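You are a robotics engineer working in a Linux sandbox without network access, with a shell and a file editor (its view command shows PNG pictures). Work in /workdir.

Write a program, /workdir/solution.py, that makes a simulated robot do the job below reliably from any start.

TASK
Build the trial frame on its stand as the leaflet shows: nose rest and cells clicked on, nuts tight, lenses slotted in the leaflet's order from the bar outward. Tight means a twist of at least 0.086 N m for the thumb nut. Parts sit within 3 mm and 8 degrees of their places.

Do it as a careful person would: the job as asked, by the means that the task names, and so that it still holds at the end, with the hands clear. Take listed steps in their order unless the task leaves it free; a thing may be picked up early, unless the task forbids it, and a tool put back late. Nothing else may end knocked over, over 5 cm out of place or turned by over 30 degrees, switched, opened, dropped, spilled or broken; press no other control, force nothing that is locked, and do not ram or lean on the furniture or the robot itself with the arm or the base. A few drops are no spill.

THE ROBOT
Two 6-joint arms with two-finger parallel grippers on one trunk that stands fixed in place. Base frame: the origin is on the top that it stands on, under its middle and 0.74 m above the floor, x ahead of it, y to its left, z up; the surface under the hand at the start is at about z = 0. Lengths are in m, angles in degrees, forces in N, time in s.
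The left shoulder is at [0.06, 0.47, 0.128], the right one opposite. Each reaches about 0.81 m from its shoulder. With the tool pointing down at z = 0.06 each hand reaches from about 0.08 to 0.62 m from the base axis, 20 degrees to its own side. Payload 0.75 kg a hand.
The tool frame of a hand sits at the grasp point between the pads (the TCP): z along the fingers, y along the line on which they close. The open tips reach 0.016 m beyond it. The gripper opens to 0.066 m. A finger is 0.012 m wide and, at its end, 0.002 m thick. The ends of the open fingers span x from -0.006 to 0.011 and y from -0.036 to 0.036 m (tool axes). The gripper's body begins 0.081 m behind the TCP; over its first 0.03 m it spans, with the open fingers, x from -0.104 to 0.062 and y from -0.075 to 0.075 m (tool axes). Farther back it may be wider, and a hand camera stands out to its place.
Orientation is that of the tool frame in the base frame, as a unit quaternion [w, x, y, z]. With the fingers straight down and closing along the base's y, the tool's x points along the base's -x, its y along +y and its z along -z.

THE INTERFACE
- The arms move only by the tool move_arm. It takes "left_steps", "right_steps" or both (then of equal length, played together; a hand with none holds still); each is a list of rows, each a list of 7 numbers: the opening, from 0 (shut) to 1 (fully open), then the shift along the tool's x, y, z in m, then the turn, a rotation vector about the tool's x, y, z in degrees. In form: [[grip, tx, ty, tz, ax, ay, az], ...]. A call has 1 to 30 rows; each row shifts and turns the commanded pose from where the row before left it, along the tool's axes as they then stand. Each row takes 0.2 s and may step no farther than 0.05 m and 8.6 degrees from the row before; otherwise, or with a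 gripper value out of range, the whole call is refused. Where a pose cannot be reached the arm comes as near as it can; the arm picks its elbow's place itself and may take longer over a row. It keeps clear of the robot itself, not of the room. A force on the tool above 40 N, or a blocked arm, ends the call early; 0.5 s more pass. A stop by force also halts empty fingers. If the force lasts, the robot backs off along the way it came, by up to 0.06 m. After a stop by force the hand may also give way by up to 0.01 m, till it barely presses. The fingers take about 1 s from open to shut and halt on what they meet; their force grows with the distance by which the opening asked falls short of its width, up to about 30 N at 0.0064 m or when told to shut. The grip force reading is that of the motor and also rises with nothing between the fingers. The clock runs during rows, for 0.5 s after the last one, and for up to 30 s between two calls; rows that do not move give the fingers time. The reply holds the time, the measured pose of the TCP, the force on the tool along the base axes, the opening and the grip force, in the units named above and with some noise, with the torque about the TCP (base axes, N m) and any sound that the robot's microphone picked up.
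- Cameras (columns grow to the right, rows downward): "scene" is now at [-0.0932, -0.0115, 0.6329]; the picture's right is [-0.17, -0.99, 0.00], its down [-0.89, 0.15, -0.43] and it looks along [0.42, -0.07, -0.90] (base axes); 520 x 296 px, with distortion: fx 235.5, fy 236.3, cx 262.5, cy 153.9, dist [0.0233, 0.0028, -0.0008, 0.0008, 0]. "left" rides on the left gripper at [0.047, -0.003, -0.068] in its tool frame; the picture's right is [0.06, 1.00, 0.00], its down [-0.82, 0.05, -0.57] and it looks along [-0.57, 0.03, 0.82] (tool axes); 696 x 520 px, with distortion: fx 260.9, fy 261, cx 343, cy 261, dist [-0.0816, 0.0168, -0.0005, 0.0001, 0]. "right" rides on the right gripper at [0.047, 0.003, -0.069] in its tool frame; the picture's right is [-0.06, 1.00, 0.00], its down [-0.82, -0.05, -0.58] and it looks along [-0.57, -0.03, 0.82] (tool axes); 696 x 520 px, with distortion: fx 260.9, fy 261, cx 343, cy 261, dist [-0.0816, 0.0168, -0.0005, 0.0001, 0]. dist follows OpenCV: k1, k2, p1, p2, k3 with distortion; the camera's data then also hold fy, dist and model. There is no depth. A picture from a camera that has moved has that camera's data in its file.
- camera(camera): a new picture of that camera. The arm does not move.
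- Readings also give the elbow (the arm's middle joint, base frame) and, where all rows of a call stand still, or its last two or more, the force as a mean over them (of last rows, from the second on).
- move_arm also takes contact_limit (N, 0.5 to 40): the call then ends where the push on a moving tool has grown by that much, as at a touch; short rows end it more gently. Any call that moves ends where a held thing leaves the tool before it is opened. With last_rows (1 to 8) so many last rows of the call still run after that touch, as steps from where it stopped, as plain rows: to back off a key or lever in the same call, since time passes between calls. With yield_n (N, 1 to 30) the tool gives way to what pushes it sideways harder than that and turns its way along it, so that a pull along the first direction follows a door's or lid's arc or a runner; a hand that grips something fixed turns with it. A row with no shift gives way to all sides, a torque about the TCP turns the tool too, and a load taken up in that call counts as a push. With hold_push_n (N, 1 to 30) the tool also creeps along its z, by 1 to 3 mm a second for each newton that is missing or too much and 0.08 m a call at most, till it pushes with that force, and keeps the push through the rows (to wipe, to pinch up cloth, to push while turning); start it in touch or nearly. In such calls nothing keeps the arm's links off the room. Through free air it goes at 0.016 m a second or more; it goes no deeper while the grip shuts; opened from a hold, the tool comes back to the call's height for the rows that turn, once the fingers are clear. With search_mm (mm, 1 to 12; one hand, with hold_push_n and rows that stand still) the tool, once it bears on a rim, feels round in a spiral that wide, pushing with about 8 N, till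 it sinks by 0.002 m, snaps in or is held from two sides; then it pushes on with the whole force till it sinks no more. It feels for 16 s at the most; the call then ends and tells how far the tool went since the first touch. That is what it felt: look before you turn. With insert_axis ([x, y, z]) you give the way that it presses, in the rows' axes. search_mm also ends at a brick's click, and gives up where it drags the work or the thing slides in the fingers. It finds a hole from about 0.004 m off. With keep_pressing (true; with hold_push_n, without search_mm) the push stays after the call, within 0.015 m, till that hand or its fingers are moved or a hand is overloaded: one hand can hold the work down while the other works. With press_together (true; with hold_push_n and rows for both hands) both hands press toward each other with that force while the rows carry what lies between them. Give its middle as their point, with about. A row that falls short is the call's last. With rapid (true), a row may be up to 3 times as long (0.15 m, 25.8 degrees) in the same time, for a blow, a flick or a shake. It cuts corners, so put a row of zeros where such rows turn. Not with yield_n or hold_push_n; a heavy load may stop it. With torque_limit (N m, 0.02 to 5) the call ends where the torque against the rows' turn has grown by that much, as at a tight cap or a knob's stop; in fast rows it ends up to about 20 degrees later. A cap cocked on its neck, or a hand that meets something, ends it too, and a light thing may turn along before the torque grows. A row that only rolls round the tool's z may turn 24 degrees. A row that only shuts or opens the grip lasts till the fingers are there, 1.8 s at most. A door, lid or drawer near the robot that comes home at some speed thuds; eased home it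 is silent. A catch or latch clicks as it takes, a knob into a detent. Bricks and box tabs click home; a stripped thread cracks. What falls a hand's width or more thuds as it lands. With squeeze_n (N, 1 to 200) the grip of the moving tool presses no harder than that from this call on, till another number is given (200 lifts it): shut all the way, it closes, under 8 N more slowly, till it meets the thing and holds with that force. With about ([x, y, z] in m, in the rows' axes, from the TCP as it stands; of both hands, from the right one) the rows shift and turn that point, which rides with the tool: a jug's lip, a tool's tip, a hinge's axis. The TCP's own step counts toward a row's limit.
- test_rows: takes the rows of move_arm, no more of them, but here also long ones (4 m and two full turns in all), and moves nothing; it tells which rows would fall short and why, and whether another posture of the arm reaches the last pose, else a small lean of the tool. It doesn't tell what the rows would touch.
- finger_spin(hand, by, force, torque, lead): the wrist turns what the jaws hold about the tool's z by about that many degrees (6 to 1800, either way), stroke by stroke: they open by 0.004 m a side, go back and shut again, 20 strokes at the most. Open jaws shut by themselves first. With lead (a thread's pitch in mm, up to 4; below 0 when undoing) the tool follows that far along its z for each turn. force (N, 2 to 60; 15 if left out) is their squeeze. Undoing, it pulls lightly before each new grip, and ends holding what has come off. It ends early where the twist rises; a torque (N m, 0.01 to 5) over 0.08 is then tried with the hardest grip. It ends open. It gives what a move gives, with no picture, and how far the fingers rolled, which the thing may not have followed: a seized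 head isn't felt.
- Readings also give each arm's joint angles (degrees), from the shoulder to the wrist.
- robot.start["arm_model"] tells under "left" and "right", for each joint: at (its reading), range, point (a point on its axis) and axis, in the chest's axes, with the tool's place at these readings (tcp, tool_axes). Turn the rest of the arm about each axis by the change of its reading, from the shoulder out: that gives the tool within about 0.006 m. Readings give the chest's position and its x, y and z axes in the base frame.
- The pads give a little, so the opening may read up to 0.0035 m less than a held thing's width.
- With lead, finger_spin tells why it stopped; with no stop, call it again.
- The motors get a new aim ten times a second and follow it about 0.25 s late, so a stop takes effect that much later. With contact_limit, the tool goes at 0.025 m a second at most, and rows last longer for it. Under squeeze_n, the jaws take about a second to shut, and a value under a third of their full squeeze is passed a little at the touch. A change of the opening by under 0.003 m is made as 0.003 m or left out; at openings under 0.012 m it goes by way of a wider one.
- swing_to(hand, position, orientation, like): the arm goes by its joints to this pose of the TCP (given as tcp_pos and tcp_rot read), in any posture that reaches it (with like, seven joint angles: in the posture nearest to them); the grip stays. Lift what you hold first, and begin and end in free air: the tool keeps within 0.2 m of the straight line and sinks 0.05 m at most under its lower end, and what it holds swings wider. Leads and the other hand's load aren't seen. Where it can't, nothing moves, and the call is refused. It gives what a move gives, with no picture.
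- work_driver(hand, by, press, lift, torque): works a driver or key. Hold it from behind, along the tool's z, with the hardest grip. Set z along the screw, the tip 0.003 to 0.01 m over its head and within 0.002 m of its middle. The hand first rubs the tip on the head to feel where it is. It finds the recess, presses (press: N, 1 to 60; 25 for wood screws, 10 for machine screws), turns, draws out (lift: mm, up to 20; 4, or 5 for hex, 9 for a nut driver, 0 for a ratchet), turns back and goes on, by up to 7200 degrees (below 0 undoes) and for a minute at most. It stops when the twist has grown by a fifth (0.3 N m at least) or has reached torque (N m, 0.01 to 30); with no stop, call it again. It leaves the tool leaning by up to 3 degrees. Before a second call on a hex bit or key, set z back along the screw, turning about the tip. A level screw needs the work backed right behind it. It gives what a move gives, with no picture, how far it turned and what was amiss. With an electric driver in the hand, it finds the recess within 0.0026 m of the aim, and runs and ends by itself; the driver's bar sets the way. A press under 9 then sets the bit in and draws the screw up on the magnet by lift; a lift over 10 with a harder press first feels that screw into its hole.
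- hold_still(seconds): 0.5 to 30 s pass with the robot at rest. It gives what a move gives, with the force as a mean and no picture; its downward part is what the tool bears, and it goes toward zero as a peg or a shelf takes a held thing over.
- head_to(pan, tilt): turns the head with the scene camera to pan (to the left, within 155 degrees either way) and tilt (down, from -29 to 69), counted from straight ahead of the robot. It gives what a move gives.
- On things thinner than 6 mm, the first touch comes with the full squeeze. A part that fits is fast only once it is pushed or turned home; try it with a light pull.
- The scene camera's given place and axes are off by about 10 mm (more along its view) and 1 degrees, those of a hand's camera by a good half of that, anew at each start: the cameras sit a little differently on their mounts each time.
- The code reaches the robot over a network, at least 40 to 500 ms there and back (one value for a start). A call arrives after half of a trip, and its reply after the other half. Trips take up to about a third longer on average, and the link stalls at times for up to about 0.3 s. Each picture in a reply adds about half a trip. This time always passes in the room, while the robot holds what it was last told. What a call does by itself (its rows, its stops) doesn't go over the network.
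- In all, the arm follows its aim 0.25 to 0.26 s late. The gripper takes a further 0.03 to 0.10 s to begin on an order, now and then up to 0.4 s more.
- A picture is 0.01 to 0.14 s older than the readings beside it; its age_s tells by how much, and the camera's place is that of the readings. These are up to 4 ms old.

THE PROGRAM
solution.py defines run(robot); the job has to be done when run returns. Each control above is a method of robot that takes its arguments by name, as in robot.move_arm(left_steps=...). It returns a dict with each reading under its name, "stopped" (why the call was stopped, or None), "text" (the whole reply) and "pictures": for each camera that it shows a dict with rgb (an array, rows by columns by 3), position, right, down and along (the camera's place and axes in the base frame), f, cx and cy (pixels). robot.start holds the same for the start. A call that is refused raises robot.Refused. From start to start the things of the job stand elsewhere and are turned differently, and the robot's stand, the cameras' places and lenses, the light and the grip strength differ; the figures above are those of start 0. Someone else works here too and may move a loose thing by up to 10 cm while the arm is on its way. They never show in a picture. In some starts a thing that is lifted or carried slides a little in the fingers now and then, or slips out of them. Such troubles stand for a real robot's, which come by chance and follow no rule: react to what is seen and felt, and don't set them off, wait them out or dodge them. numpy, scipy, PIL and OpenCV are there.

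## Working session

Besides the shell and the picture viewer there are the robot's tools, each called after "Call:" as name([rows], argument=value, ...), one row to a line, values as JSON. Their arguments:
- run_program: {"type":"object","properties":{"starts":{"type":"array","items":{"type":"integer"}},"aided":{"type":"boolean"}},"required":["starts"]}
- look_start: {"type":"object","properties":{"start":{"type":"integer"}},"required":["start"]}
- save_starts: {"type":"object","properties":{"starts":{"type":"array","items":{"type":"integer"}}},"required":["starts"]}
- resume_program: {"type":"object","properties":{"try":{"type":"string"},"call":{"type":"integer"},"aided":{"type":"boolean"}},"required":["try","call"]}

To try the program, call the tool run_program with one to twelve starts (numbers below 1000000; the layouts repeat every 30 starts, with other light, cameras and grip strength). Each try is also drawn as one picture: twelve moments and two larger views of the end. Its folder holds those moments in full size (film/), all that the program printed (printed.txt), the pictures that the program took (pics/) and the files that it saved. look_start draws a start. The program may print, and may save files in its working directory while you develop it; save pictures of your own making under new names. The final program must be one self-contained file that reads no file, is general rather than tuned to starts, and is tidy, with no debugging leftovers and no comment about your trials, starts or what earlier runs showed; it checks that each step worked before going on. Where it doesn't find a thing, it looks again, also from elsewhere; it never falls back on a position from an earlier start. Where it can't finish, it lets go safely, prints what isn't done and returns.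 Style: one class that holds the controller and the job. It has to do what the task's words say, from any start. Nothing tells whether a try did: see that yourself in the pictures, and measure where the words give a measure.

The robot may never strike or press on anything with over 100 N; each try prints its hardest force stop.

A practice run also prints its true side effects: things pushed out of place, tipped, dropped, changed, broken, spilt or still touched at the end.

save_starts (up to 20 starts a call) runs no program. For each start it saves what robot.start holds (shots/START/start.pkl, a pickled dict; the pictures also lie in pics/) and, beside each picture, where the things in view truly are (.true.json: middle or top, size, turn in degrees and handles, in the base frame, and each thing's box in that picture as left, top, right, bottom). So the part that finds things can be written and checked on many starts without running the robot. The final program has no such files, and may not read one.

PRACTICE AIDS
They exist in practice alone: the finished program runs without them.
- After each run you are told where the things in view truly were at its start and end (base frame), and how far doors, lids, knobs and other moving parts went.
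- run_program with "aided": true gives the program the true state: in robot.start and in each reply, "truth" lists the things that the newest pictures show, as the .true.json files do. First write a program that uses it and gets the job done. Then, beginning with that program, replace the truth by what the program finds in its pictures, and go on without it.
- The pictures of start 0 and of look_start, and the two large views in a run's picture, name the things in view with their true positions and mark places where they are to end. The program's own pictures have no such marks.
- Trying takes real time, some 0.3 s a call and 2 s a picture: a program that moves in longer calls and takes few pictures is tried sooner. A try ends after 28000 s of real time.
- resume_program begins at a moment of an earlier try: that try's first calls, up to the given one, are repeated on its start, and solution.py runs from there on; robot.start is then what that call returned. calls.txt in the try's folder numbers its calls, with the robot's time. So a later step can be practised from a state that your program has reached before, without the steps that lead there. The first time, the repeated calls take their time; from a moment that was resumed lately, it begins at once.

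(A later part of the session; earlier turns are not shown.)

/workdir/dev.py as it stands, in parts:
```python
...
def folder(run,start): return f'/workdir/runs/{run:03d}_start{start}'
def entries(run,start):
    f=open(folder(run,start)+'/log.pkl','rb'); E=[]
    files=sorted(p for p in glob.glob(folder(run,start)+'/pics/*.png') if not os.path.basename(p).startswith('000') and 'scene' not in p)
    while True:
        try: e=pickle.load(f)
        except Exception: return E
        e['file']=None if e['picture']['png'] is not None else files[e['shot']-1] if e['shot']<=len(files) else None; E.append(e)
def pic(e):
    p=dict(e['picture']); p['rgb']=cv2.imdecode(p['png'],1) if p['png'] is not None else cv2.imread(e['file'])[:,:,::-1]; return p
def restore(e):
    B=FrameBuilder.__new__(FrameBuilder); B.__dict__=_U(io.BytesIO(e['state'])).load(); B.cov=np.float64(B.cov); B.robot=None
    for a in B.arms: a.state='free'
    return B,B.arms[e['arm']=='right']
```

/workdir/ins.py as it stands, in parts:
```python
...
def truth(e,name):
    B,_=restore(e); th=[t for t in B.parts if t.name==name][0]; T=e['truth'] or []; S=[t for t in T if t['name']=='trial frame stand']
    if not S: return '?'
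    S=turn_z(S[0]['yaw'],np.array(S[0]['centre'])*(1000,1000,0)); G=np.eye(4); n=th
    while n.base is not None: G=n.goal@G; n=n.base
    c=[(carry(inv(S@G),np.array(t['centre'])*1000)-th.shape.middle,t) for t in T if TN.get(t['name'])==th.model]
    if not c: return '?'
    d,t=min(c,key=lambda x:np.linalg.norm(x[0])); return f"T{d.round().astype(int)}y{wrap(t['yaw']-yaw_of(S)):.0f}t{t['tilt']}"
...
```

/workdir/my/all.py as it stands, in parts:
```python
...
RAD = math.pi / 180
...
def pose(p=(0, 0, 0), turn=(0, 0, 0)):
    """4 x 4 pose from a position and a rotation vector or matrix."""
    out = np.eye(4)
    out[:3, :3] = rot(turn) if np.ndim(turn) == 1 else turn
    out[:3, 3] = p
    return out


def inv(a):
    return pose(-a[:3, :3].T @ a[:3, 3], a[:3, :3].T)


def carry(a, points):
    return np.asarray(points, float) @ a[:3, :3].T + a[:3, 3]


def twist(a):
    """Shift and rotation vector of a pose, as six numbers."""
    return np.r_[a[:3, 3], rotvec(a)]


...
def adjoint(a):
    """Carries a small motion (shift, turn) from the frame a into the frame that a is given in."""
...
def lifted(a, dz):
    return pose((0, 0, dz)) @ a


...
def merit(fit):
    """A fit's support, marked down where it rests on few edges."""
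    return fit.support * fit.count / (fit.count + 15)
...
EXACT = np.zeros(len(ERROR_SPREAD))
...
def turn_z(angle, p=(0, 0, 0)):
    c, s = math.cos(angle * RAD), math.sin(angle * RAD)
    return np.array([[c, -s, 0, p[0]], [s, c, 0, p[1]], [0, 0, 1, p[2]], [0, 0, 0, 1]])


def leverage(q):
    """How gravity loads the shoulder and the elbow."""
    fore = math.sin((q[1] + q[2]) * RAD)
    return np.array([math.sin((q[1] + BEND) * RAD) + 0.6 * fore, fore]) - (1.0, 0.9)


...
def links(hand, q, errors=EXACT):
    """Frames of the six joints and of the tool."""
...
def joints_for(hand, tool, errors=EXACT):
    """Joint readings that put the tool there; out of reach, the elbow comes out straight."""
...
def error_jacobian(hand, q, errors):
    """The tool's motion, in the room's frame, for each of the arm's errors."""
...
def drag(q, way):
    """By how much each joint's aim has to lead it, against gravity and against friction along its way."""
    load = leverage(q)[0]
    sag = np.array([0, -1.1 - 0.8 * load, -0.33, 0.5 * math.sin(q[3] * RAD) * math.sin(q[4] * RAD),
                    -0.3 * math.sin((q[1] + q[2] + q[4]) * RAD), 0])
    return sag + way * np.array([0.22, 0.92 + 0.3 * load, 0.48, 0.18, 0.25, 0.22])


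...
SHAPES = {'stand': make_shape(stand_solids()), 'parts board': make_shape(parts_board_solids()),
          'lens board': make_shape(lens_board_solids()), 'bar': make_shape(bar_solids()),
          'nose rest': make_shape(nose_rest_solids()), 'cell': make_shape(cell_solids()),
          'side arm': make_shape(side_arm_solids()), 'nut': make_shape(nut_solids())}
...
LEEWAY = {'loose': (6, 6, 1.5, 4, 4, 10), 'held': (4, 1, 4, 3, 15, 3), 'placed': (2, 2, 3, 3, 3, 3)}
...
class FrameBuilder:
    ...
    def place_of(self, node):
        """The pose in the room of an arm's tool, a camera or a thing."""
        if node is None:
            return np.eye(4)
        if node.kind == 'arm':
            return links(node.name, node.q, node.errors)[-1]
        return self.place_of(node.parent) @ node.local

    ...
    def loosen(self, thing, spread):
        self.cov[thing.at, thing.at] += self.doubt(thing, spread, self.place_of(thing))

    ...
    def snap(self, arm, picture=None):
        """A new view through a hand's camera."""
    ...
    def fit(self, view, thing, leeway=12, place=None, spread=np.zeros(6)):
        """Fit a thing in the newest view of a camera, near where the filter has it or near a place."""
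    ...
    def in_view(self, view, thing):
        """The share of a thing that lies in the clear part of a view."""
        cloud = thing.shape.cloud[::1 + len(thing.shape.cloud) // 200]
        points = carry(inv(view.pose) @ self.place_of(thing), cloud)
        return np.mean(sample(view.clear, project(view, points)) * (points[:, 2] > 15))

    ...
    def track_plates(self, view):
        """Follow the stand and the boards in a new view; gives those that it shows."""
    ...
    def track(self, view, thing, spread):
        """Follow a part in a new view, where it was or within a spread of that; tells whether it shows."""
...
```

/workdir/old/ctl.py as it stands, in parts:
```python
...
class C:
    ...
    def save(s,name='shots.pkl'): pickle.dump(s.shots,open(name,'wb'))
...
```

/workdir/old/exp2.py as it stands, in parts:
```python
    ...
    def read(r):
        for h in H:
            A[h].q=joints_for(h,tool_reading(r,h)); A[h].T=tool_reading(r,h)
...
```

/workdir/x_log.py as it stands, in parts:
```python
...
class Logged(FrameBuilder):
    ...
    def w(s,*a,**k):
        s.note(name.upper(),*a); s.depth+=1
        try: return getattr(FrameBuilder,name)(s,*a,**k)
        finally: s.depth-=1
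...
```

```bash
cd /workdir && grep -m3 "blocked" runs/019_start10/log.txt | cut -c1-700; grep -m2 "out of reach" runs/019_start10/log.txt | cut -c1-900; cat > my/q2.py <<'E'
exec(open('dev.py').read())
run,s=int(sys.argv[1]),int(sys.argv[2])
for c in sys.argv[3:]:
    B,_=restore(dict(state=open(folder(run,s)+f'/states/{c}.pkl','rb').read(),arm='left'))
    for a in B.arms: print(c,a.name,'q',a.q,'aim',a.aim,'tcp',B.place_of(a)[:3,3],a.force,a.sure)
E
ls runs/019_start10/states | sort -n | tr '\n' ' ' | cut -c1-200; echo; python my/q2.py 19 10 278 301 304 306; ls runs/019_start10/film
```

```text
   518 c304    > move_arm stopped in row 30 (left hand): the arm was blocked; the commanded pose is now the measured one stops so far: 1 | stopped in row 30 (left hand): the arm was blocked; the commanded pose is now the measured one
   518 c304 SETBACK the left arm was stopped: stopped in row 30 (left hand): the arm was blocked; the commanded pose is now the measured one
   524 c306    > move_arm stopped in row 14 (left hand): the arm was blocked; the commanded pose is now the measured one stops so far: 2 | stopped in row 14 (left hand): the arm was blocked; the commanded pose is now the measured one
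   492 c290    > move_arm None left hand out of reach, approached as far as the arm can: row 1 (row 1: joint 3 at its end (1 is at the shoulder); short by 0.019 m and 1.0 degrees)
   493 c291    > move_arm None left hand out of reach, approached as far as the arm can: row 1 (row 1: joint 3 at its end (1 is at the shoulder); short by 0.011 m and 0.0 degrees)
38.pkl 58.pkl 82.pkl 97.pkl 109.pkl 130.pkl 163.pkl 181.pkl 197.pkl 222.pkl 236.pkl 262.pkl 277.pkl 301.pkl 304.pkl 306.pkl 308.pkl 310.pkl 312.pkl 314.pkl 316.pkl 318.pkl 320.pkl 324.pkl 328.pkl 332.

00_0s.png
01_36s.png
02_98s.png
03_122s.png
04_182s.png
05_257s.png
06_356s.png
07_489s.png
08_674s.png
09_790s.png
10_1023s.png
11_1166s.pngTraceback (most recent call last):
  File "/workdir/my/q2.py", line 4, in <module>
    B,_=restore(dict(state=open(folder(run,s)+f'/states/{c}.pkl','rb').read(),arm='left'))
                           ~~~~^^^^^^^^^^^^^^^^^^^^^^^^^^^^^^^^^^^^^^^
FileNotFoundError: [Errno 2] No such file or directory: '/workdir/runs/019_start10/states/278.pkl'
```

```bash
cd /workdir && python my/q2.py 19 10 277 301 304 306; cat >> my/q2.py <<'E'
E
python - <<'E'
exec(open('/workdir/dev.py').read())
E={e['shot']:e for e in entries(19,10)}
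for k in (54,55):
    B,a=restore(E[k]); print(k,a.q,a.aim,a.wanted)
E
```

```text
277 left q [ 33.75  12.14 104.21  10.51  75.65  24.57] aim [ 33.29  10.23 103.24  10.49  75.99  24.14] tcp [330.79 253.89  82.97] [-0.3  0.5 -3.5] True
277 right q [  9.44 -25.77 105.08   0.25  88.32 -16.58] aim [  9.76 -26.36 104.97   0.24  88.18 -16.29] tcp [ 316.31 -423.47  286.39] [-0.2  0.  -0.2] True
301 left q [  75.94   64.26    1.77   -7.41  108.58 -116.78] aim [  75.4    54.54   15.98   -7.7   104.71 -116.13] tcp [226.4  -89.95 129.6 ] [-2.2  8.1 -6.5] False
301 right q [  9.53 -25.77 105.08   0.02  88.19 -16.62] aim [  9.76 -26.36 104.97   0.24  88.18 -16.29] tcp [ 316.83 -423.74  286.45] [1.5 0.1 1.1] True
304 left q [ 76.57  60.06   1.72   1.38 126.6   92.74] aim [ 76.57  60.06   1.72   1.38 126.6   92.74] tcp [177.68 -37.39 170.34] [ 0.7 -4.5  2.3] False
304 right q [  9.45 -25.81 105.09   0.19  88.23 -16.58] aim [  9.76 -26.36 104.97   0.24  88.18 -16.29] tcp [ 316.55 -423.55  286.57] [-0.1  0.2 -0.8] True
306 left q [ 77.11  59.16   1.72   4.52 126.65 163.85] aim [ 77.11  59.16   1.72   4.52 126.65 163.85] tcp [164.1  -39.46 178.64] [ 0.5 -5.4  2. ] False
306 right q [  9.43 -25.79 105.07   0.19  88.27 -16.59] aim [  9.76 -26.36 104.97   0.24  88.18 -16.29] tcp [ 316.54 -423.64  286.58] [0.6 0.4 0.6] True
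54 [  77.62   57.15   17.6   -12.88  103.07 -114.93] [  77.53   55.36   15.11  -12.97  104.03 -115.44] [  77.61   57.88   16.    -12.8   104.33 -115.46]
55 [  75.42   62.19   12.     -6.91  105.12 -116.12] [  74.91   57.37   15.98   -6.73  102.92 -116.12] [  75.42   59.91   16.     -6.61  103.22 -115.69]
```

View /workdir/runs/019_start10/film/08_674s.png

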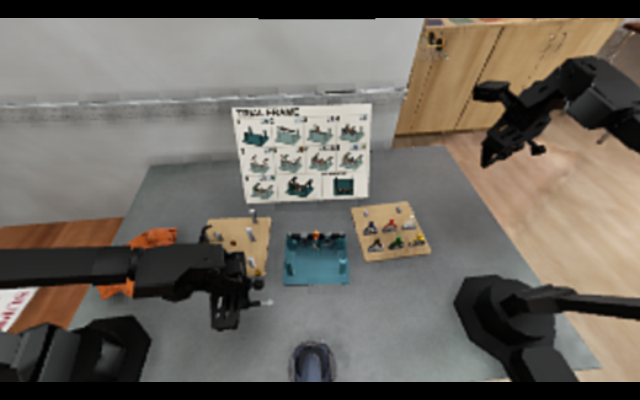

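```bash
cd /workdir && cat > t8.py <<'E'
# bias of held part relative to stand at the last look before an insertion: estimate - truth, in the stand's frame
exec(open('dev.py').read()); import re
TN={'bridge bar':'bar','lens cell':'cell','thumb nut':'nut','nose rest':'nose rest','side arm':'side arm','minus sphere lens':'red lens','plus sphere lens':'black lens','minus cylinder lens':'yellow lens','plus cylinder lens':'blue lens','filter lens':'green lens','prism lens':'white lens'}
if os.environ.get('MOD'): exec(os.environ['MOD'])
R={}
for d in sorted(sum((glob.glob(f'runs/{int(r):03d}_start*') for r in sys.argv[1].split(',')),[])):
    run,s=map(int,re.findall(r'\d+',d)); got=set()
    for e in entries(run,s):
        if 'insert' not in e['where'] or 'approach' not in e['where'] or not e['truth'] or not e['file']: continue
        B,arm=restore(e); t=arm.load
        if t is None or t.name in got or (len(sys.argv)>2 and t.kind!=sys.argv[2]): continue
        got.add(t.name)
        for x in B.things: x.shape=SHAPES[x.model]
        v=B.snap(arm,pic(e)); B.track_plates(v)
        S=[x for x in e['truth'] if x['name']=='trial frame stand']; C=[x for x in e['truth'] if TN.get(x['name'])==t.model]
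        if not S or not C: continue
        S=turn_z(S[0]['yaw'],np.array(S[0]['centre'])*(1000,1000,0))
        def err(place):
            est=carry(inv(B.place_of(B.stand))@place,t.shape.middle); return min((est-carry(inv(S),np.array(c['centre'])*1000) for c in C),key=np.linalg.norm)
        f=B.fit(v,t,spread=(3,0.3,3,1,3,1)); B.track(v,t,LEEWAY['held'])
        tool=inv(B.place_of(B.stand))@B.place_of(arm); sg=np.sign(tool[0,0])
        R.setdefault(t.kind,[]).append(np.r_[err(B.place_of(t)),err(f.place),sg,merit(f)])
for k,r in R.items():
    r=np.array(r); x=r[:,:6].copy(); x[:,[0,3]]*=r[:,6:7]
    print(k,len(r),'filter',x[:,:3].mean(0),x[:,:3].std(0),'free',x[:,3:].mean(0),x[:,3:].std(0),'merit',r[:,7].mean().round(2))
E
time python t8.py 18,19
```

```text
bar 15 filter [-0.78  0.05  1.16] [0.9  0.49 1.07] free [-0.78  0.05  1.16] [0.95 0.49 1.08] merit 0.65
nose rest 9 filter [0.01 0.03 0.11] [0.66 0.36 0.47] free [-0.24  0.07  0.18] [0.7 0.4 0.4] merit 0.51
cell 18 filter [-0.1  -0.25  0.79] [0.5  0.51 0.68] free [-0.08 -0.34  0.32] [0.96 0.56 0.66] merit 0.53
side arm 21 filter [-0.01 -0.26 -0.39] [0.49 0.71 3.02] free [-0.03 -0.56 -0.67] [0.54 0.95 3.9 ] merit 0.67
nut 13 filter [-0.84 -0.26 -0.74] [1.61 0.8  1.49] free [-0.35 -0.27 -0.08] [0.44 0.7  0.56] merit 0.5
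lens 9 filter [ 2.71 -1.42  0.45] [3.97 3.29 1.32] free [ 2.7  -1.73  0.93] [3.59 3.56 1.1 ] merit 0.43
real	0m11.478s
user	0m15.952s
sys	0m0.276s
```

```bash
cd /workdir && sed -i 's/^        R.setdefault(t.kind.*/&\n        if os.environ.get("V"): print(run,s,e["shot"],t.name,R[t.kind][-1])/' t8.py && for m in "5.0,78,-12" "5.0,77.8,-11.8" "5.1,78,-12"; do IFS=, read w l h <<<"$m"; MOD="
o=bar_solids(); o['dark']=[box((-$l,$l),(-$w,$w),($h,0))]; SHAPES['bar']=make_shape(o)" python t8.py 18,19 bar; done; V=1 python t8.py 18,19 | grep -E "side arm|nut|bar" | cut -c1-110
```

```text
bar 15 filter [-0.8   0.09  0.97] [0.9  0.5  1.04] free [-0.96  0.06  0.42] [0.95 0.51 1.  ] merit 0.64
bar 15 filter [-0.8   0.09  1.06] [0.9  0.51 1.04] free [-0.9   0.09  0.67] [0.9  0.51 1.01] merit 0.63
bar 15 filter [-0.98  0.04  0.55] [0.92 0.49 1.21] free [-1.16  0.04 -0.09] [0.96 0.48 1.07] merit 0.61
18 16 13 bar [-1.33 -0.03 -0.72 -0.23 -0.11  1.04  1.    0.65]
18 16 41 left side arm [ 0.44  0.63 -2.12  0.5   0.48 -3.04  1.    0.57]
18 16 48 right side arm [ 0.28 -1.67 -1.85  0.37 -1.93 -2.57 -1.    0.63]
18 2 13 bar [-0.56  0.44  2.24 -0.55  0.42  2.26  1.    0.68]
18 24 13 bar [ 0.62  0.28  1.5   0.62  0.29  1.51 -1.    0.53]
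18 24 41 left side arm [-0.62 -1.57 -3.27 -0.58 -1.66 -3.5  -1.    0.55]
18 24 51 right side arm [ 0.44 -0.6   0.99  0.48 -0.63  1.17  1.    0.61]
18 24 58 left nut [ 0.24  1.6  -1.46  0.21  1.55 -1.39 -1.    0.49]
19 10 23 bar [-0.06  0.09  1.89 -0.05  0.08  1.44 -1.    0.68]
19 10 55 left side arm [-0.32 -0.74  0.57 -0.44 -0.37  1.47 -1.    0.75]
19 10 60 right side arm [ 0.63  0.28  0.94  0.63  0.27  0.86 -1.    0.72]
19 10 66 right nut [ 1.02 -0.58 -0.3   1.04 -0.51 -0.12 -1.    0.51]
19 106 20 bar [-2.2   0.26  0.88 -2.2   0.26  2.01  1.    0.62]
19 106 26 left side arm [-0.45  0.91  1.16 -0.47  0.9   1.2  -1.    0.71]
19 106 32 right side arm [ 1.03 -0.29  2.36  0.99 -0.32  2.3  -1.    0.74]
19 106 38 left nut [-0.1  -0.12 -0.   -0.08 -0.14 -0.03 -1.    0.52]
19 106 53 right nut [-0.35 -0.91  0.43 -0.33 -0.75  0.54  1.    0.56]
19 11 26 bar [ 0.01  0.29  1.43  0.04  0.2   1.35 -1.    0.69]
19 11 118 left side arm [-0.29  0.41  0.61 -0.35  0.27  0.43 -1.    0.69]
19 11 135 right side arm [-0.1  -0.35  1.39 -0.05 -0.55  2.47  1.    0.64]
19 11 141 left nut [ 0.34  0.86 -0.49  0.15  0.59 -0.01 -1.    0.64]
19 13 42 bar [ 0.13 -1.26 -1.63  0.14 -1.3  -1.69 -1.    0.66]
19 13 80 left side arm [ 0.2  -0.81 -3.58  0.1  -1.9  -4.44 -1.    0.59]
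19 13 86 right side arm [-0.02 -0.54 -4.22  0.1  -2.27 -5.1  -1.    0.61]
19 13 92 left nut [-0.11 -0.58  0.5   0.4  -0.59  1.16  1.    0.49]
19 136 14 bar [-3.22  0.03  0.82 -3.23  0.03  0.77  1.    0.64]
19 14 29 bar [-0.34  0.22  2.54 -0.39  0.23  2.68 -1.    0.67]
19 14 62 left side arm [-0.76 -1.35  0.22 -0.74 -1.34  0.15  1.    0.77]
19 14 76 right side arm [ 0.65 -0.79  0.08  0.64 -0.68  0.11  1.    0.73]
19 14 107 right nut [ 0.02 -0.92 -0.14  0.02 -0.91 -0.14 -1.    0.32]
19 166 14 bar [-0.76 -0.69  1.56 -1.88 -0.66 -0.78  1.    0.61]
19 46 20 bar [-0.82  0.33  2.09 -0.81  0.39  1.11  1.    0.69]
19 46 49 left side arm [ 0.38  0.61  1.31  0.37  0.51  1.27 -1.    0.72]
19 46 55 right side arm [0.56 0.13 1.11 0.55 0.19 1.17 1.   0.75]
19 46 61 left nut [ 0.76 -0.83 -0.45  0.79 -0.91 -0.56 -1.    0.53]
19 46 72 right nut [ 0.99 -1.   -0.3   0.77 -0.85  0.16 -1.    0.35]
19 5 23 bar [ 0.05  0.95  1.35  0.06  0.94  1.28 -1.    0.75]
19 7 23 bar [ 1.08  0.16  1.44  1.12  0.11  1.95 -1.    0.56]
19 7 61 left side arm [-0.06 -0.43  0.94 -0.09 -0.52  0.79  1.    0.64]
19 7 114 left nut [ 0.32  0.46 -0.65  0.05  0.33 -0.26 -1.    0.61]
19 76 20 bar [-1.03 -0.19  1.59 -1.03 -0.18  1.61  1.    0.71]
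19 76 50 left side arm [-0.35  0.19  1.55 -0.33  0.12  1.4  -1.    0.72]
19 76 56 right side arm [-0.14  0.33  2.24 -0.12 -0.27  1.89 -1.    0.73]
19 76 62 left nut [-0.55 -0.45 -0.42 -0.55 -0.25 -0.13  1.    0.56]
19 76 75 right nut [-0.03 -1.17 -0.8  -0.01 -0.88 -0.36  1.    0.53]
19 8 26 bar [ 0.32 -0.08  0.36  0.22  0.06  0.81 -1.    0.59]
19 8 67 left side arm [ -0.56   0.15 -10.83  -1.12  -2.26 -14.86   1.     0.54]
19 8 73 right side arm [-0.55  0.1   2.22 -0.6   0.24  2.73  1.    0.61]
19 8 79 left nut [-6.28  0.22 -5.61 -1.1  -0.21  0.11  1.    0.41]
bar 15 filter [-0.78  0.05  1.16] [0.9  0.49 1.07] free [-0.78  0.05  1.16] [0.95 0.49 1.08] merit 0.65
side arm 21 filter [-0.01 -0.26 -0.39] [0.49 0.71 3.02] free [-0.03 -0.56 -0.67] [0.54 0.95 3.9 ] merit 0.67
nut 13 filter [-0.84 -0.26 -0.74] [1.61 0.8  1.49] free [-0.35 -0.27 -0.08] [0.44 0.7  0.56] merit 0.5
```

```bash
cd /workdir && P=1 BOX=150,0,550,330 Z=1.9 WIDTH=1600 python v.py 19 136 14 14r; grep -n -B6 -A12 "#14 " runs/019_start136/log.txt | cut -c1-200 | head -30
```

```text
14 bar [ 1  0 28] y0 t0
14r bar [ 1  0 28] y0 t0
36-    58 c31  lower 0.19 -0.11 [1.2 1.1 2.5]
37-    60 c33  opening 8.80
38-    62 c35  #12 R parts board 66 n196 d1.3/0.1; lens board 68 n812 d1.2/0.1; stand 49 n145 d1.2/0.1; bar 72 n389 d1.1/0.4
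39-    62 c35 PLAN bar 0.0s
40-    62 c35 INSERT right bar [  0. -30.  76.   0.   0.   0.] 23.80
41-    69 c37  #13 R stand 72 n315 d5.0/0.6; lens board 41 n95 d4.3/0.6; bar 68,68 n387 d0.3/0.4
42:    71 c39  #14 R stand 60 n321 d1.4/0.1; lens board 45 n71 d1.0/0.1; bar 64,65 n387 d0.0/0.2
43-    76 c44  aside [1.  0.9]
44-    83 c50  aside [1.3 1.3]
45-    90 c56  aside [0.5 0.3]
46-    90 c57  lower 6.49 8.26 [6.1 9.7 0.1]
47-    92 c58  lower 3.49 6.92 [ 7.4 12.4  3.2]
48-    93 c59  lower 0.49 6.56 [ 5.5 11.8  3.7]
49-    94 c60  lower -2.51 3.89 [ 5.9 11.9  4. ]
50-    95 c61  lower -5.51 3.96 [ 5.6 10.7  6.7]
51-    96 c62  lower -8.51 4.00 [2.7 5.4 6.3]
52-    97 c63  lower -11.51 3.93 [ 3.7  7.3 11.9]
53-    97 c64  #15 R stand 61 n400 d0.8/0.2; lens board 47 n114 d0.8/0.2; bar 59,60 n386 d0.2/1.7
54-    97 c64 SETBACK the bar does not go in
```

View /workdir/my/a.png

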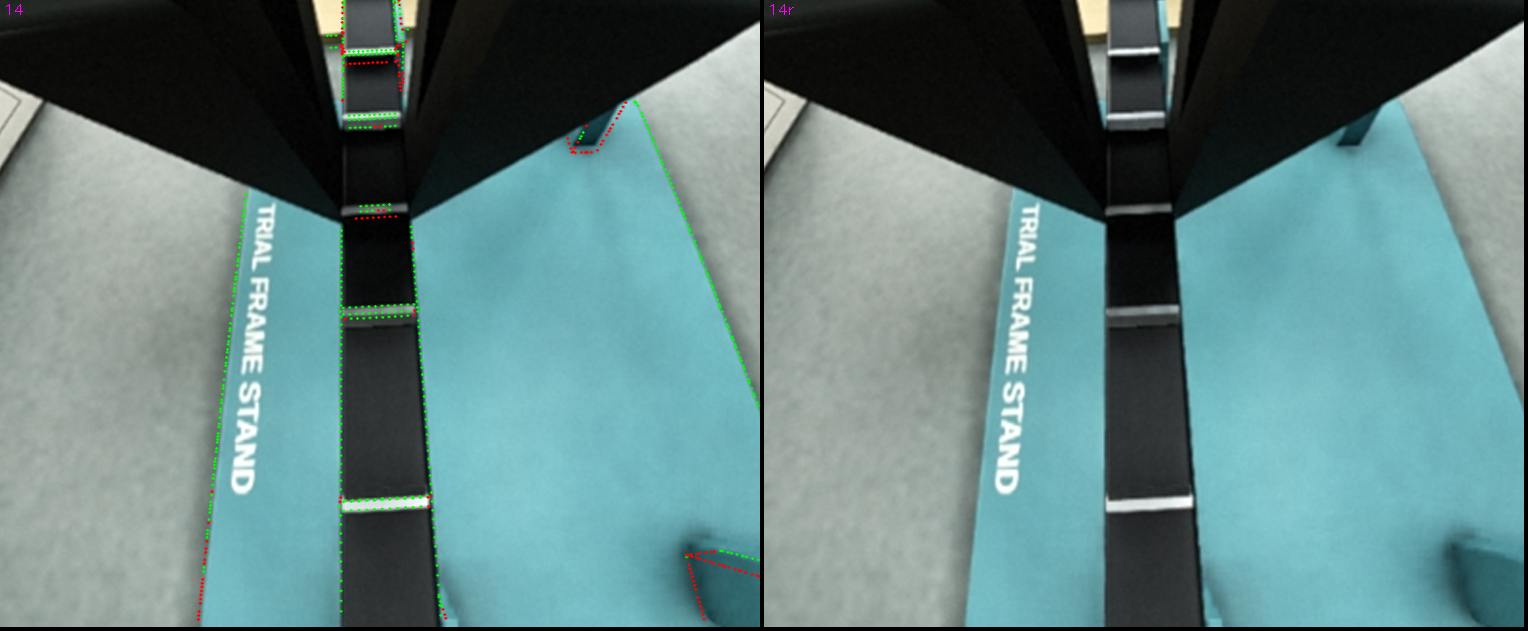

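```bash
cd /workdir && P=1 BOX=100,0,696,520 Z=1.3 WIDTH=1600 python v.py 19 136 13 14
```

```text
13 bar [-3  4 35] y0 t2
14 bar [ 1  0 28] y0 t0
```

View /workdir/my/a.png

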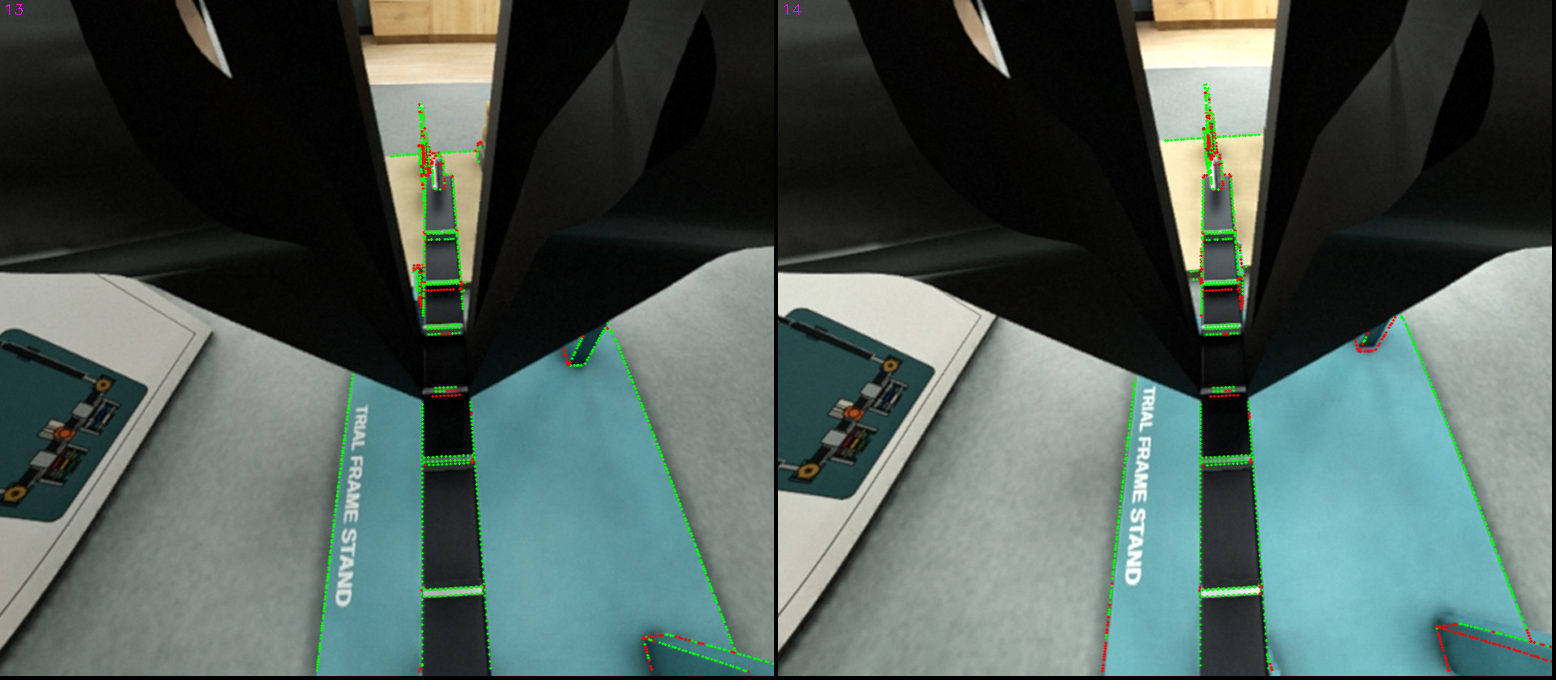

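```bash
cd /workdir && cat > my/q3.py <<'E'
exec(open('dev.py').read()); import re
out=[]
for d in sorted(glob.glob('runs/019_start*')):
    run,s=map(int,re.findall(r'\d+',d))
    for e in entries(run,s)[:70]:
        if 'see' not in e['where'] or not e['file']: continue
        B,arm=restore(e); v=B.snap(arm,pic(e)); p=B.stand
        if B.in_view(v,p)<0.2: continue
        B.loosen(p,(0.15,0.15,0,0,0,0.05))
        n=B.fit(v,p); f=B.fit(v,p,spread=(3,3,2,0.7,0.7,1))
        g=twist(inv(n.place@pose((0,-30,76)))@f.place@pose((0,-30,76)))
        out.append(np.r_[s,e['shot'],n.support,f.support,n.count,g,arm.q[2],e['picture'].get('age_s',0)])
out=np.array(out); np.save('my/q3.npy',out)
print(len(out),'near',np.percentile(out[:,2],[5,25,50,75]),'gain',np.percentile(out[:,3]-out[:,2],[5,25,50,75,90,95]))
print('diff rms',np.percentile(np.abs(out[:,5:11]),[50,90],axis=0))
for o in out[out[:,3]-out[:,2]>0.07]: print(o)
E
time python my/q3.py
```

```text
300 near [0.57 0.67 0.72 0.77] gain [-0.01 -0.    0.    0.01  0.02  0.04]
diff rms [[0.07 0.05 0.08 0.04 0.06 0.02]
 [0.57 0.34 0.66 0.2  0.28 0.16]]
[106.    20.     0.57   0.71 470.    -1.97   0.09  -0.23  -0.    -0.23  -0.05  32.16   0.13]
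[106.    28.     0.74   0.82 218.     0.25   0.31   0.69   0.32   0.96  -0.36 120.84   0.11]
[ 13.    27.     0.44   0.78 467.    -1.34   0.35  -3.77   0.76   0.18  -0.43  17.69   0.02]
[ 13.    41.     0.51   0.79 487.     1.65  -2.4    3.96   0.06   0.01  -0.02  15.83   0.04]
[ 13.    50.     0.63   0.73 416.     1.84   0.04   2.25   0.57   2.4   -0.42 120.58   0.04]
[136.    14.     0.62   0.75 321.    -3.11   0.32  -0.09  -0.14  -0.2    0.01  27.01   0.05]
[136.    15.     0.63   0.71 400.    -2.82  -0.4   -0.38   0.26  -0.07  -0.16  38.38   0.03]
[136.    16.     0.39   0.68 234.    -3.19   2.84   3.96  -0.96  -3.05   0.66  13.09   0.03]
[166.    44.     0.22   0.3  397.     2.78  -2.62  -2.5    2.03   0.2    0.17  18.43   0.12]
[ 76.    22.     0.16   0.41 220.     0.91   4.33   1.72  -1.49  -1.35   2.15  11.25   0.11]
real	0m29.863s
user	0m33.216s
sys	0m0.320s
```

```bash
cd /workdir && cat > my/q4.py <<'E'
exec(open('dev.py').read()); import re
A=[];Y=[]
for d in sorted(glob.glob('runs/019_start*')):
    run,s=map(int,re.findall(r'\d+',d))
    for e in entries(run,s)[3:]:
        B,a=restore(e)
        if not a.sure or a.q[2]<40: continue
        J=(adjoint(pose(-links(a.name,a.q)[-1][:3,3]))@error_jacobian(a.name,a.q,EXACT)[:,:6])*np.array([1e-3/RAD]*3+[1]*3)[:,None]
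        W=np.linalg.inv(J.T)[:3]; lev=leverage(a.q)
        A.append(np.c_[-W*(a.aim-a.q-drag(a.q,0))*RAD,W[:,1:3],W[:,1:3]*lev]); Y.append(a.force)
A=np.vstack(A);Y=np.concatenate(Y); w=np.ones(len(Y))
for k in range(5):
    x=np.linalg.lstsq(A*w[:,None],Y*w,rcond=None)[0]; r=Y-A@x; w=1/np.sqrt(1+(r/1.5)**2)
print(len(Y),x,np.median(np.abs(r)),Y.std())
E
python my/q4.py
cat > my/q5.py <<'E'
exec(open('dev.py').read())
# predicted force for 25.5 mm of downward command with the tool stuck (start 5 nose rest: measured change -7.3,-15.4,19.7)
e={e['shot']:e for e in entries(19,5)}[34]; B,a=restore(e); T=lifted(B.place_of(a),-28); q=joints_for(a.name,T,a.errors); q2=joints_for(a.name,lifted(T,-25.5),a.errors)
J=(adjoint(pose(-links(a.name,q)[-1][:3,3]))@error_jacobian(a.name,q,EXACT)[:,:6])*np.array([1e-3/RAD]*3+[1]*3)[:,None]
print(q,q2-q,-np.linalg.solve(J.T,np.array([43,265,227,10,37,10.4])*(q2-q)*RAD))
E
python my/q5.py
```

```text
3441 [21.52 43.41 62.57 13.61 -8.67 -8.01 -0.06 -0.1  -0.27  0.73] 1.0927320614874876 3.353060039878628
[ 85.87  35.43  76.43 -48.29  65.13 -84.49] [-0.01  2.09  1.5  -1.22 -2.41  2.93] [-0.94  7.58 23.89 -3.19  3.19 -1.8 ]
```

```bash
cd /workdir && cat >> my/q5.py <<'E'
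K=np.array([43,265,227,10,37,10.4])
for run,s,shot,dz,meas in (19,5,34,25.5,(-7.3,-15.4,19.7)),(19,11,37,15,(-8.5,-18.7,9.8)):
    e={e['shot']:e for e in entries(run,s)}[shot]; B,a=restore(e); T=lifted(B.place_of(a),-28); q=joints_for(a.name,T,a.errors)
    p=carry(links(a.name,q)[-1],(3,0,16)); J=(adjoint(pose(-p))@error_jacobian(a.name,q,EXACT)[:,:6])[:3]*1e-3/RAD
    print(q,T[:3,2],np.linalg.solve(J@np.diag(1/K)@J.T,(0,0,dz*1e-3)),meas)
E
python my/q5.py
```

```text
[ 85.87  35.43  76.43 -48.29  65.13 -84.49] [-0.01  2.09  1.5  -1.22 -2.41  2.93] [-0.94  7.58 23.89 -3.19  3.19 -1.8 ]
[ 85.87  35.43  76.43 -48.29  65.13 -84.49] [ 0.68  0.08 -0.73] [-5.11 -9.16 12.93] (-7.3, -15.4, 19.7)
[  50.56   22.36  111.27   99.75   37.45 -127.92] [-0.02  0.89 -0.46] [ -4.86 -12.48  11.35] (-8.5, -18.7, 9.8)
```

```bash
cd /workdir
grep -h " row \| spun " runs/019_start106/log.txt | sed -E 's/ +/ /g; s/\[[^]]*\] -> \[[^]]*\]//' | cut -c1-150 | head -44
```

```text
 379 c198 spun {'by': 1800, 'force': 15, 'torque': 0.1, 'lead': 0.7}  op 24.10 tq [-0.08, 0.05, -0.01] [0.9 3.9 1.4] tool [-1.2 0.1 11.7] [stopped,tex
 450 c200 spun {'by': 1800, 'force': 15, 'torque': 0.1, 'lead': 0.7}  op 0.00 tq [-0.07, -0.03, -0.02] [-1.6 -1.8 -1.3] tool [-2.2 2. 16.2] [stopped,t
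 452 c202 row 0.42 -20 q6 15.90 tq [0.0, -0.12, -0.03] op 28.00
 453 c203 row 0.42 -20 q6 -3.98 tq [-0.03, 0.12, 0.0] op 28.00
 455 c204 row 0.42 -20 q6 -23.88 tq [-0.07, 0.07, -0.02] op 28.00
 456 c205 row 0.42 2 q6 -22.27 tq [-0.1, 0.1, -0.02] op 28.00
 458 c206 row 0.42 2 q6 -20.48 tq [0.03, -0.03, 0.04] op 28.00
 459 c207 row 0.42 2 q6 -18.55 tq [-0.08, 0.1, -0.01] op 28.00
 461 c208 row 0 0 q6 -18.38 tq [-0.08, 0.01, 0.01] op 0.00
 462 c209 row 0 1 q6 -17.48 tq [0.1, -0.09, -0.02] op 0.00
 464 c210 row 0 1 q6 -16.30 tq [-0.15, 0.04, 0.0] op 0.00
 465 c211 row 0 1 q6 -15.41 tq [0.13, -0.07, 0.03] op 0.00
 467 c212 row 0 1 q6 -14.57 tq [-0.09, 0.01, 0.03] op 0.00
 468 c213 row 0 1 q6 -13.59 tq [0.08, -0.11, 0.04] op 0.00
 470 c214 row 0 1 q6 -12.61 tq [0.16, -0.06, 0.01] op 0.00
 472 c215 row 0 1 q6 -11.61 tq [-0.11, 0.07, 0.03] op 0.00
 473 c216 row 0 1 q6 -10.80 tq [0.09, -0.06, 0.02] op 0.00
 475 c217 row 0.42 0 q6 -10.55 tq [-0.1, 0.06, -0.01] op 28.00
 478 c218 spun {'by': 360, 'force': 15, 'torque': 0.15, 'lead': 0.7}  op 0.00 tq [0.07, -0.09, 0.0] [-0.8 -2. -1. ] tool [-2.5 -0.4 17.6] [stopped,tex
 481 c220 spun {'by': 360, 'force': 15, 'torque': 0.22, 'lead': 0.7}  op 0.00 tq [0.08, -0.04, 0.0] [ 0.1 -1.4 -0.4] tool [-3. 0.1 17.7] [stopped,text
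 484 c222 spun {'by': 360, 'force': 15, 'torque': 0.35, 'lead': 0.7}  op 0.00 tq [0.08, -0.05, 0.02] [-0.9 -1.8 -0.9] tool [-3. 0.4 17.7] [stopped,tex
 487 c224 spun {'by': 360, 'force': 15, 'torque': 0.6, 'lead': 0.7}  op 0.00 tq [0.05, -0.02, 0.02] [-0.6 -1. 0.2] tool [-2.9 0.4 17.7] [stopped,text,
 622 c278 spun {'by': 1800, 'force': 15, 'torque': 0.1, 'lead': 0.7}  op 24.80 tq [0.06, 0.06, 0.01] [-0.3 -0.7 0.7] tool [-1.4 -0.4 13.9] [stopped,te
 684 c280 spun {'by': 1800, 'force': 15, 'torque': 0.1, 'lead': 0.7}  op 24.80 tq [-0.12, -0.04, 0.02] [ 0.5 0. -1.1] tool [ 0.1 0.4 12.9] [stopped,te
 686 c282 row 0.42 -20 q6 -137.06 tq [-0.13, -0.06, -0.01] op 28.00
 687 c283 row 0.42 -20 q6 -117.05 tq [0.15, 0.09, -0.05] op 28.00
 689 c284 row 0.42 -20 q6 -97.13 tq [0.0, -0.01, 0.0] op 28.00
 690 c285 row 0.42 2 q6 -98.53 tq [0.0, 0.0, 0.02] op 28.00
 692 c286 row 0.42 2 q6 -100.52 tq [0.0, 0.02, 0.0] op 28.00
 693 c287 row 0.42 2 q6 -102.55 tq [-0.04, -0.03, -0.01] op 28.00
 695 c288 row 0 0 q6 -102.82 tq [-0.03, 0.0, 0.02] op 14.00
 696 c289 row 0 1 q6 -103.49 tq [-0.01, 0.09, 0.03] op 14.00
 698 c290 row 0 1 q6 -104.68 tq [-0.03, 0.0, 0.04] op 14.00
 699 c291 row 0 1 q6 -105.49 tq [0.0, 0.01, 0.04] op 14.00
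 701 c292 row 0 1 q6 -106.66 tq [-0.02, -0.01, 0.06] op 14.00
 702 c293 row 0 1 q6 -107.57 tq [-0.04, 0.01, 0.05] op 14.00
 704 c294 row 0 1 q6 -108.74 tq [-0.06, -0.02, 0.04] op 14.00
 706 c295 row 0 1 q6 -109.37 tq [-0.02, -0.02, 0.05] op 14.00
 707 c296 row 0 1 q6 -110.58 tq [-0.04, -0.02, 0.06] op 14.00
 708 c297 row 0.42 0 q6 -110.76 tq [-0.09, -0.01, -0.01] op 28.00
 736 c298 spun {'by': 360, 'force': 15, 'torque': 0.15, 'lead': 0.7}  op 24.10 tq [-0.07, -0.09, 0.02] [-0.1 0.1 -0.7] tool [ 0.5 1.6 11.9] [stopped,t
 772 c300 spun {'by': 360, 'force': 15, 'torque': 0.22, 'lead': 0.7}  op 43.00 tq [0.11, 0.04, 0.02] [ 2.7 -4.8 1.3] tool [-0.4 0.7 11.9] [stopped,tex
 799 c302 spun {'by': 360, 'force': 15, 'torque': 0.35, 'lead': 0.7}  op 24.10 tq [0.1, 0.03, 0.01] [ 1.4 -0.5 0.4] tool [ 6.4 -3.9 11.1] [stopped,tex
 803 c304 spun {'by': 360, 'force': 15, 'torque': 0.6, 'lead': 0.7}  op 0.00 tq [-0.05, 0.03, 0.02] [-0.8 1.4 -0.5] tool [10.1 -0.2 11.3] [stopped,tex
```

```bash
cd /workdir && for s in 46 76 7 13 8 10 11 14; do echo == $s; grep -h " row 0 " runs/019_start$s/log.txt | awk '{printf "%s/%s ", $7, $11} END{print $13}' | tr -d ']' | cut -c1-260; done; cat nl.sh; grep -h "spun" runs/019_start76/log.txt | head -3 | cut -c1-420; grep -h -A3 "finger_spin" runs/019_start76/log.txt | grep -v "^--" | cut -c1-220 | head -12
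```

```text
== 46
100.49/-0.03 101.20/0.04 102.38/0.01 103.25/0.02 104.36/0.03 105.46/0.02 106.16/0.07 107.54/0.02 108.22/0.03 14.00
== 76
32.60/0.01 33.54/-0.03 34.67/0.03 35.66/0.0 36.57/0.02 37.63/0.04 38.52/0.03 39.51/0.02 40.55/0.0 -22.84/-0.04 -23.71/0.08 -24.67/0.03 -26.05/0.03 -26.77/0.02 -27.79/0.02 -28.77/-0.02 -29.78/0.0 -30.76/0.04 13.90
== 7
-4.39/0.04 -5.07/0.07 -6.03/0.05 -7.18/0.06 -8.25/0.05 -9.40/0.04 -9.99/-0.06 -10.92/0.0 -11.73/0.02 0.00
== 13
89.97/-0.04 88.84/-0.08 87.74/-0.04 86.96/0.0 86.22/0.06 85.50/0.07 84.40/0.09 83.50/0.1 82.53/0.1 13.80
== 8

== 10
62.23/0.02 61.26/0.02 60.73/0.06 59.60/0.0 58.32/0.02 57.18/-0.01 56.74/0.02 55.42/0.02 54.25/0.04 14.80
== 11
69.41/0.01 68.66/0.06 67.86/0.06 66.54/0.03 65.72/0.05 64.55/0.06 63.75/0.0 62.52/0.01 61.90/0.02 13.90
== 14
-79.81/0.02 -78.86/-0.01 -77.88/0.0 -77.20/-0.01 -76.24/0.01 -75.20/-0.02 -74.05/0.03 -73.12/0.01 -72.37/0.0 0.00
grep -hE "spun|finger_spin|  nut | row |TIGHTEN" runs/$(printf %03d $1)_start$2/log.txt | sed -E "s/(left|right) joints allow a turn[^|]*\|? ?//; s/ +/ /g; s/\[stopped,.*//; s/\{'by.*\}//; s/spun +\[[^]]* ([-0-9.]+) *\] -> \[[^]]* ([-0-9.]+) *\]/q6 \1>\2/" | awk '/ row /{ if($4==0&&$5==1){split($0,a,"[][]"); split(a[2],b,", "); printf "%s/%s ",$7,b[3]} ; next} {$2="";print}' | cut -c1-200
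   584 c320  spun {'by': 360, 'force': 15, 'torque': 0.1, 'lead': 0.7} [58.3 33.7 63.8 -1.7 85.9  1.8] -> [58.1 33.5 63.3 -1.6 86.9  9.2] op 44.30 tq [0.1, -0.09, 0.02] [-0.6  0.  -0.1] tool [-2.5 -0.4 14.7] [stopped,text,time,head pan, tilt,fingers rolled,strokes,truth,pictures]
   618 c322  spun {'by': 360, 'force': 15, 'torque': 0.1, 'lead': 0.7} [58.  33.7 62.9 -1.6 87.1  9.1] -> [ 58.2  33.4  63.8  -1.2  86.3 116.3] op 23.90 tq [-0.09, 0.02, 0.01] [2.6 2.7 1.2] tool [-0.8  0.9 13.1] [stopped,text,time,head pan, tilt,fingers rolled,strokes,truth,pictures]
   662 c324  spun {'by': 360, 'force': 15, 'torque': 0.1, 'lead': 0.7} [ 58.3  33.4  63.8  -1.2  86.4 116.4] -> [ 58.3  33.5  63.4  -1.3  86.6 127.7] op 25.10 tq [-0.14, 0.09, 0.0] [1.8 1.9 1. ] tool [-0.4  0.2 15.2] [stopped,text,time,head pan, tilt,fingers rolled,strokes,truth,pictures]
   584 c320    > finger_spin None fingers rolled: 360.0 | strokes: 4
   584 c320  spun {'by': 360, 'force': 15, 'torque': 0.1, 'lead': 0.7} [58.3 33.7 63.8 -1.7 85.9  1.8] -> [58.1 33.5 63.3 -1.6 86.9  9.2] op 44.30 tq [0.1, -0.09, 0.02] [-0.6  0.  -0.1] tool [-2.5 -0.4 14.7] [stopped,tex
   584 c321  #66 R stand 63 n628 d0.7/0.1; parts board 68 n174 d0.8/0.0; lens board 65 n416 d0.8/0.1; bar 54,52 n161 d0.7/0.1; left nut 46,47 n81 d0.8/0.6
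   584 c321  nut [-0.3 -0.1  4.3] 1.52
   618 c322    > finger_spin None fingers rolled: 360.0 | strokes: 4
   618 c322  spun {'by': 360, 'force': 15, 'torque': 0.1, 'lead': 0.7} [58.  33.7 62.9 -1.6 87.1  9.1] -> [ 58.2  33.4  63.8  -1.2  86.3 116.3] op 23.90 tq [-0.09, 0.02, 0.01] [2.6 2.7 1.2] tool [-0.8  0.9 13.1] [stopped
   618 c323  #67 R stand 66 n395 d0.9/0.1; lens board 68 n325 d1.0/0.1; bar 63,69 n322 d0.9/0.1; left nut 38,40 n84 d1.0/0.2
   618 c323  nut [-0.6  0.3  4.4] 1.41
   662 c324    > finger_spin None fingers rolled: 360.0 | strokes: 5
   662 c324  spun {'by': 360, 'force': 15, 'torque': 0.1, 'lead': 0.7} [ 58.3  33.4  63.8  -1.2  86.4 116.4] -> [ 58.3  33.5  63.4  -1.3  86.6 127.7] op 25.10 tq [-0.14, 0.09, 0.0] [1.8 1.9 1. ] tool [-0.4  0.2 15.2] [st
   662 c325  #68 R stand 70 n391 d1.5/0.1; lens board 61 n298 d1.5/0.1; bar 61,67 n306 d1.5/0.2; left nut 40,42 n80 d1.6/0.0
   662 c325  nut [-0.6  0.4  4.1] 1.28
```

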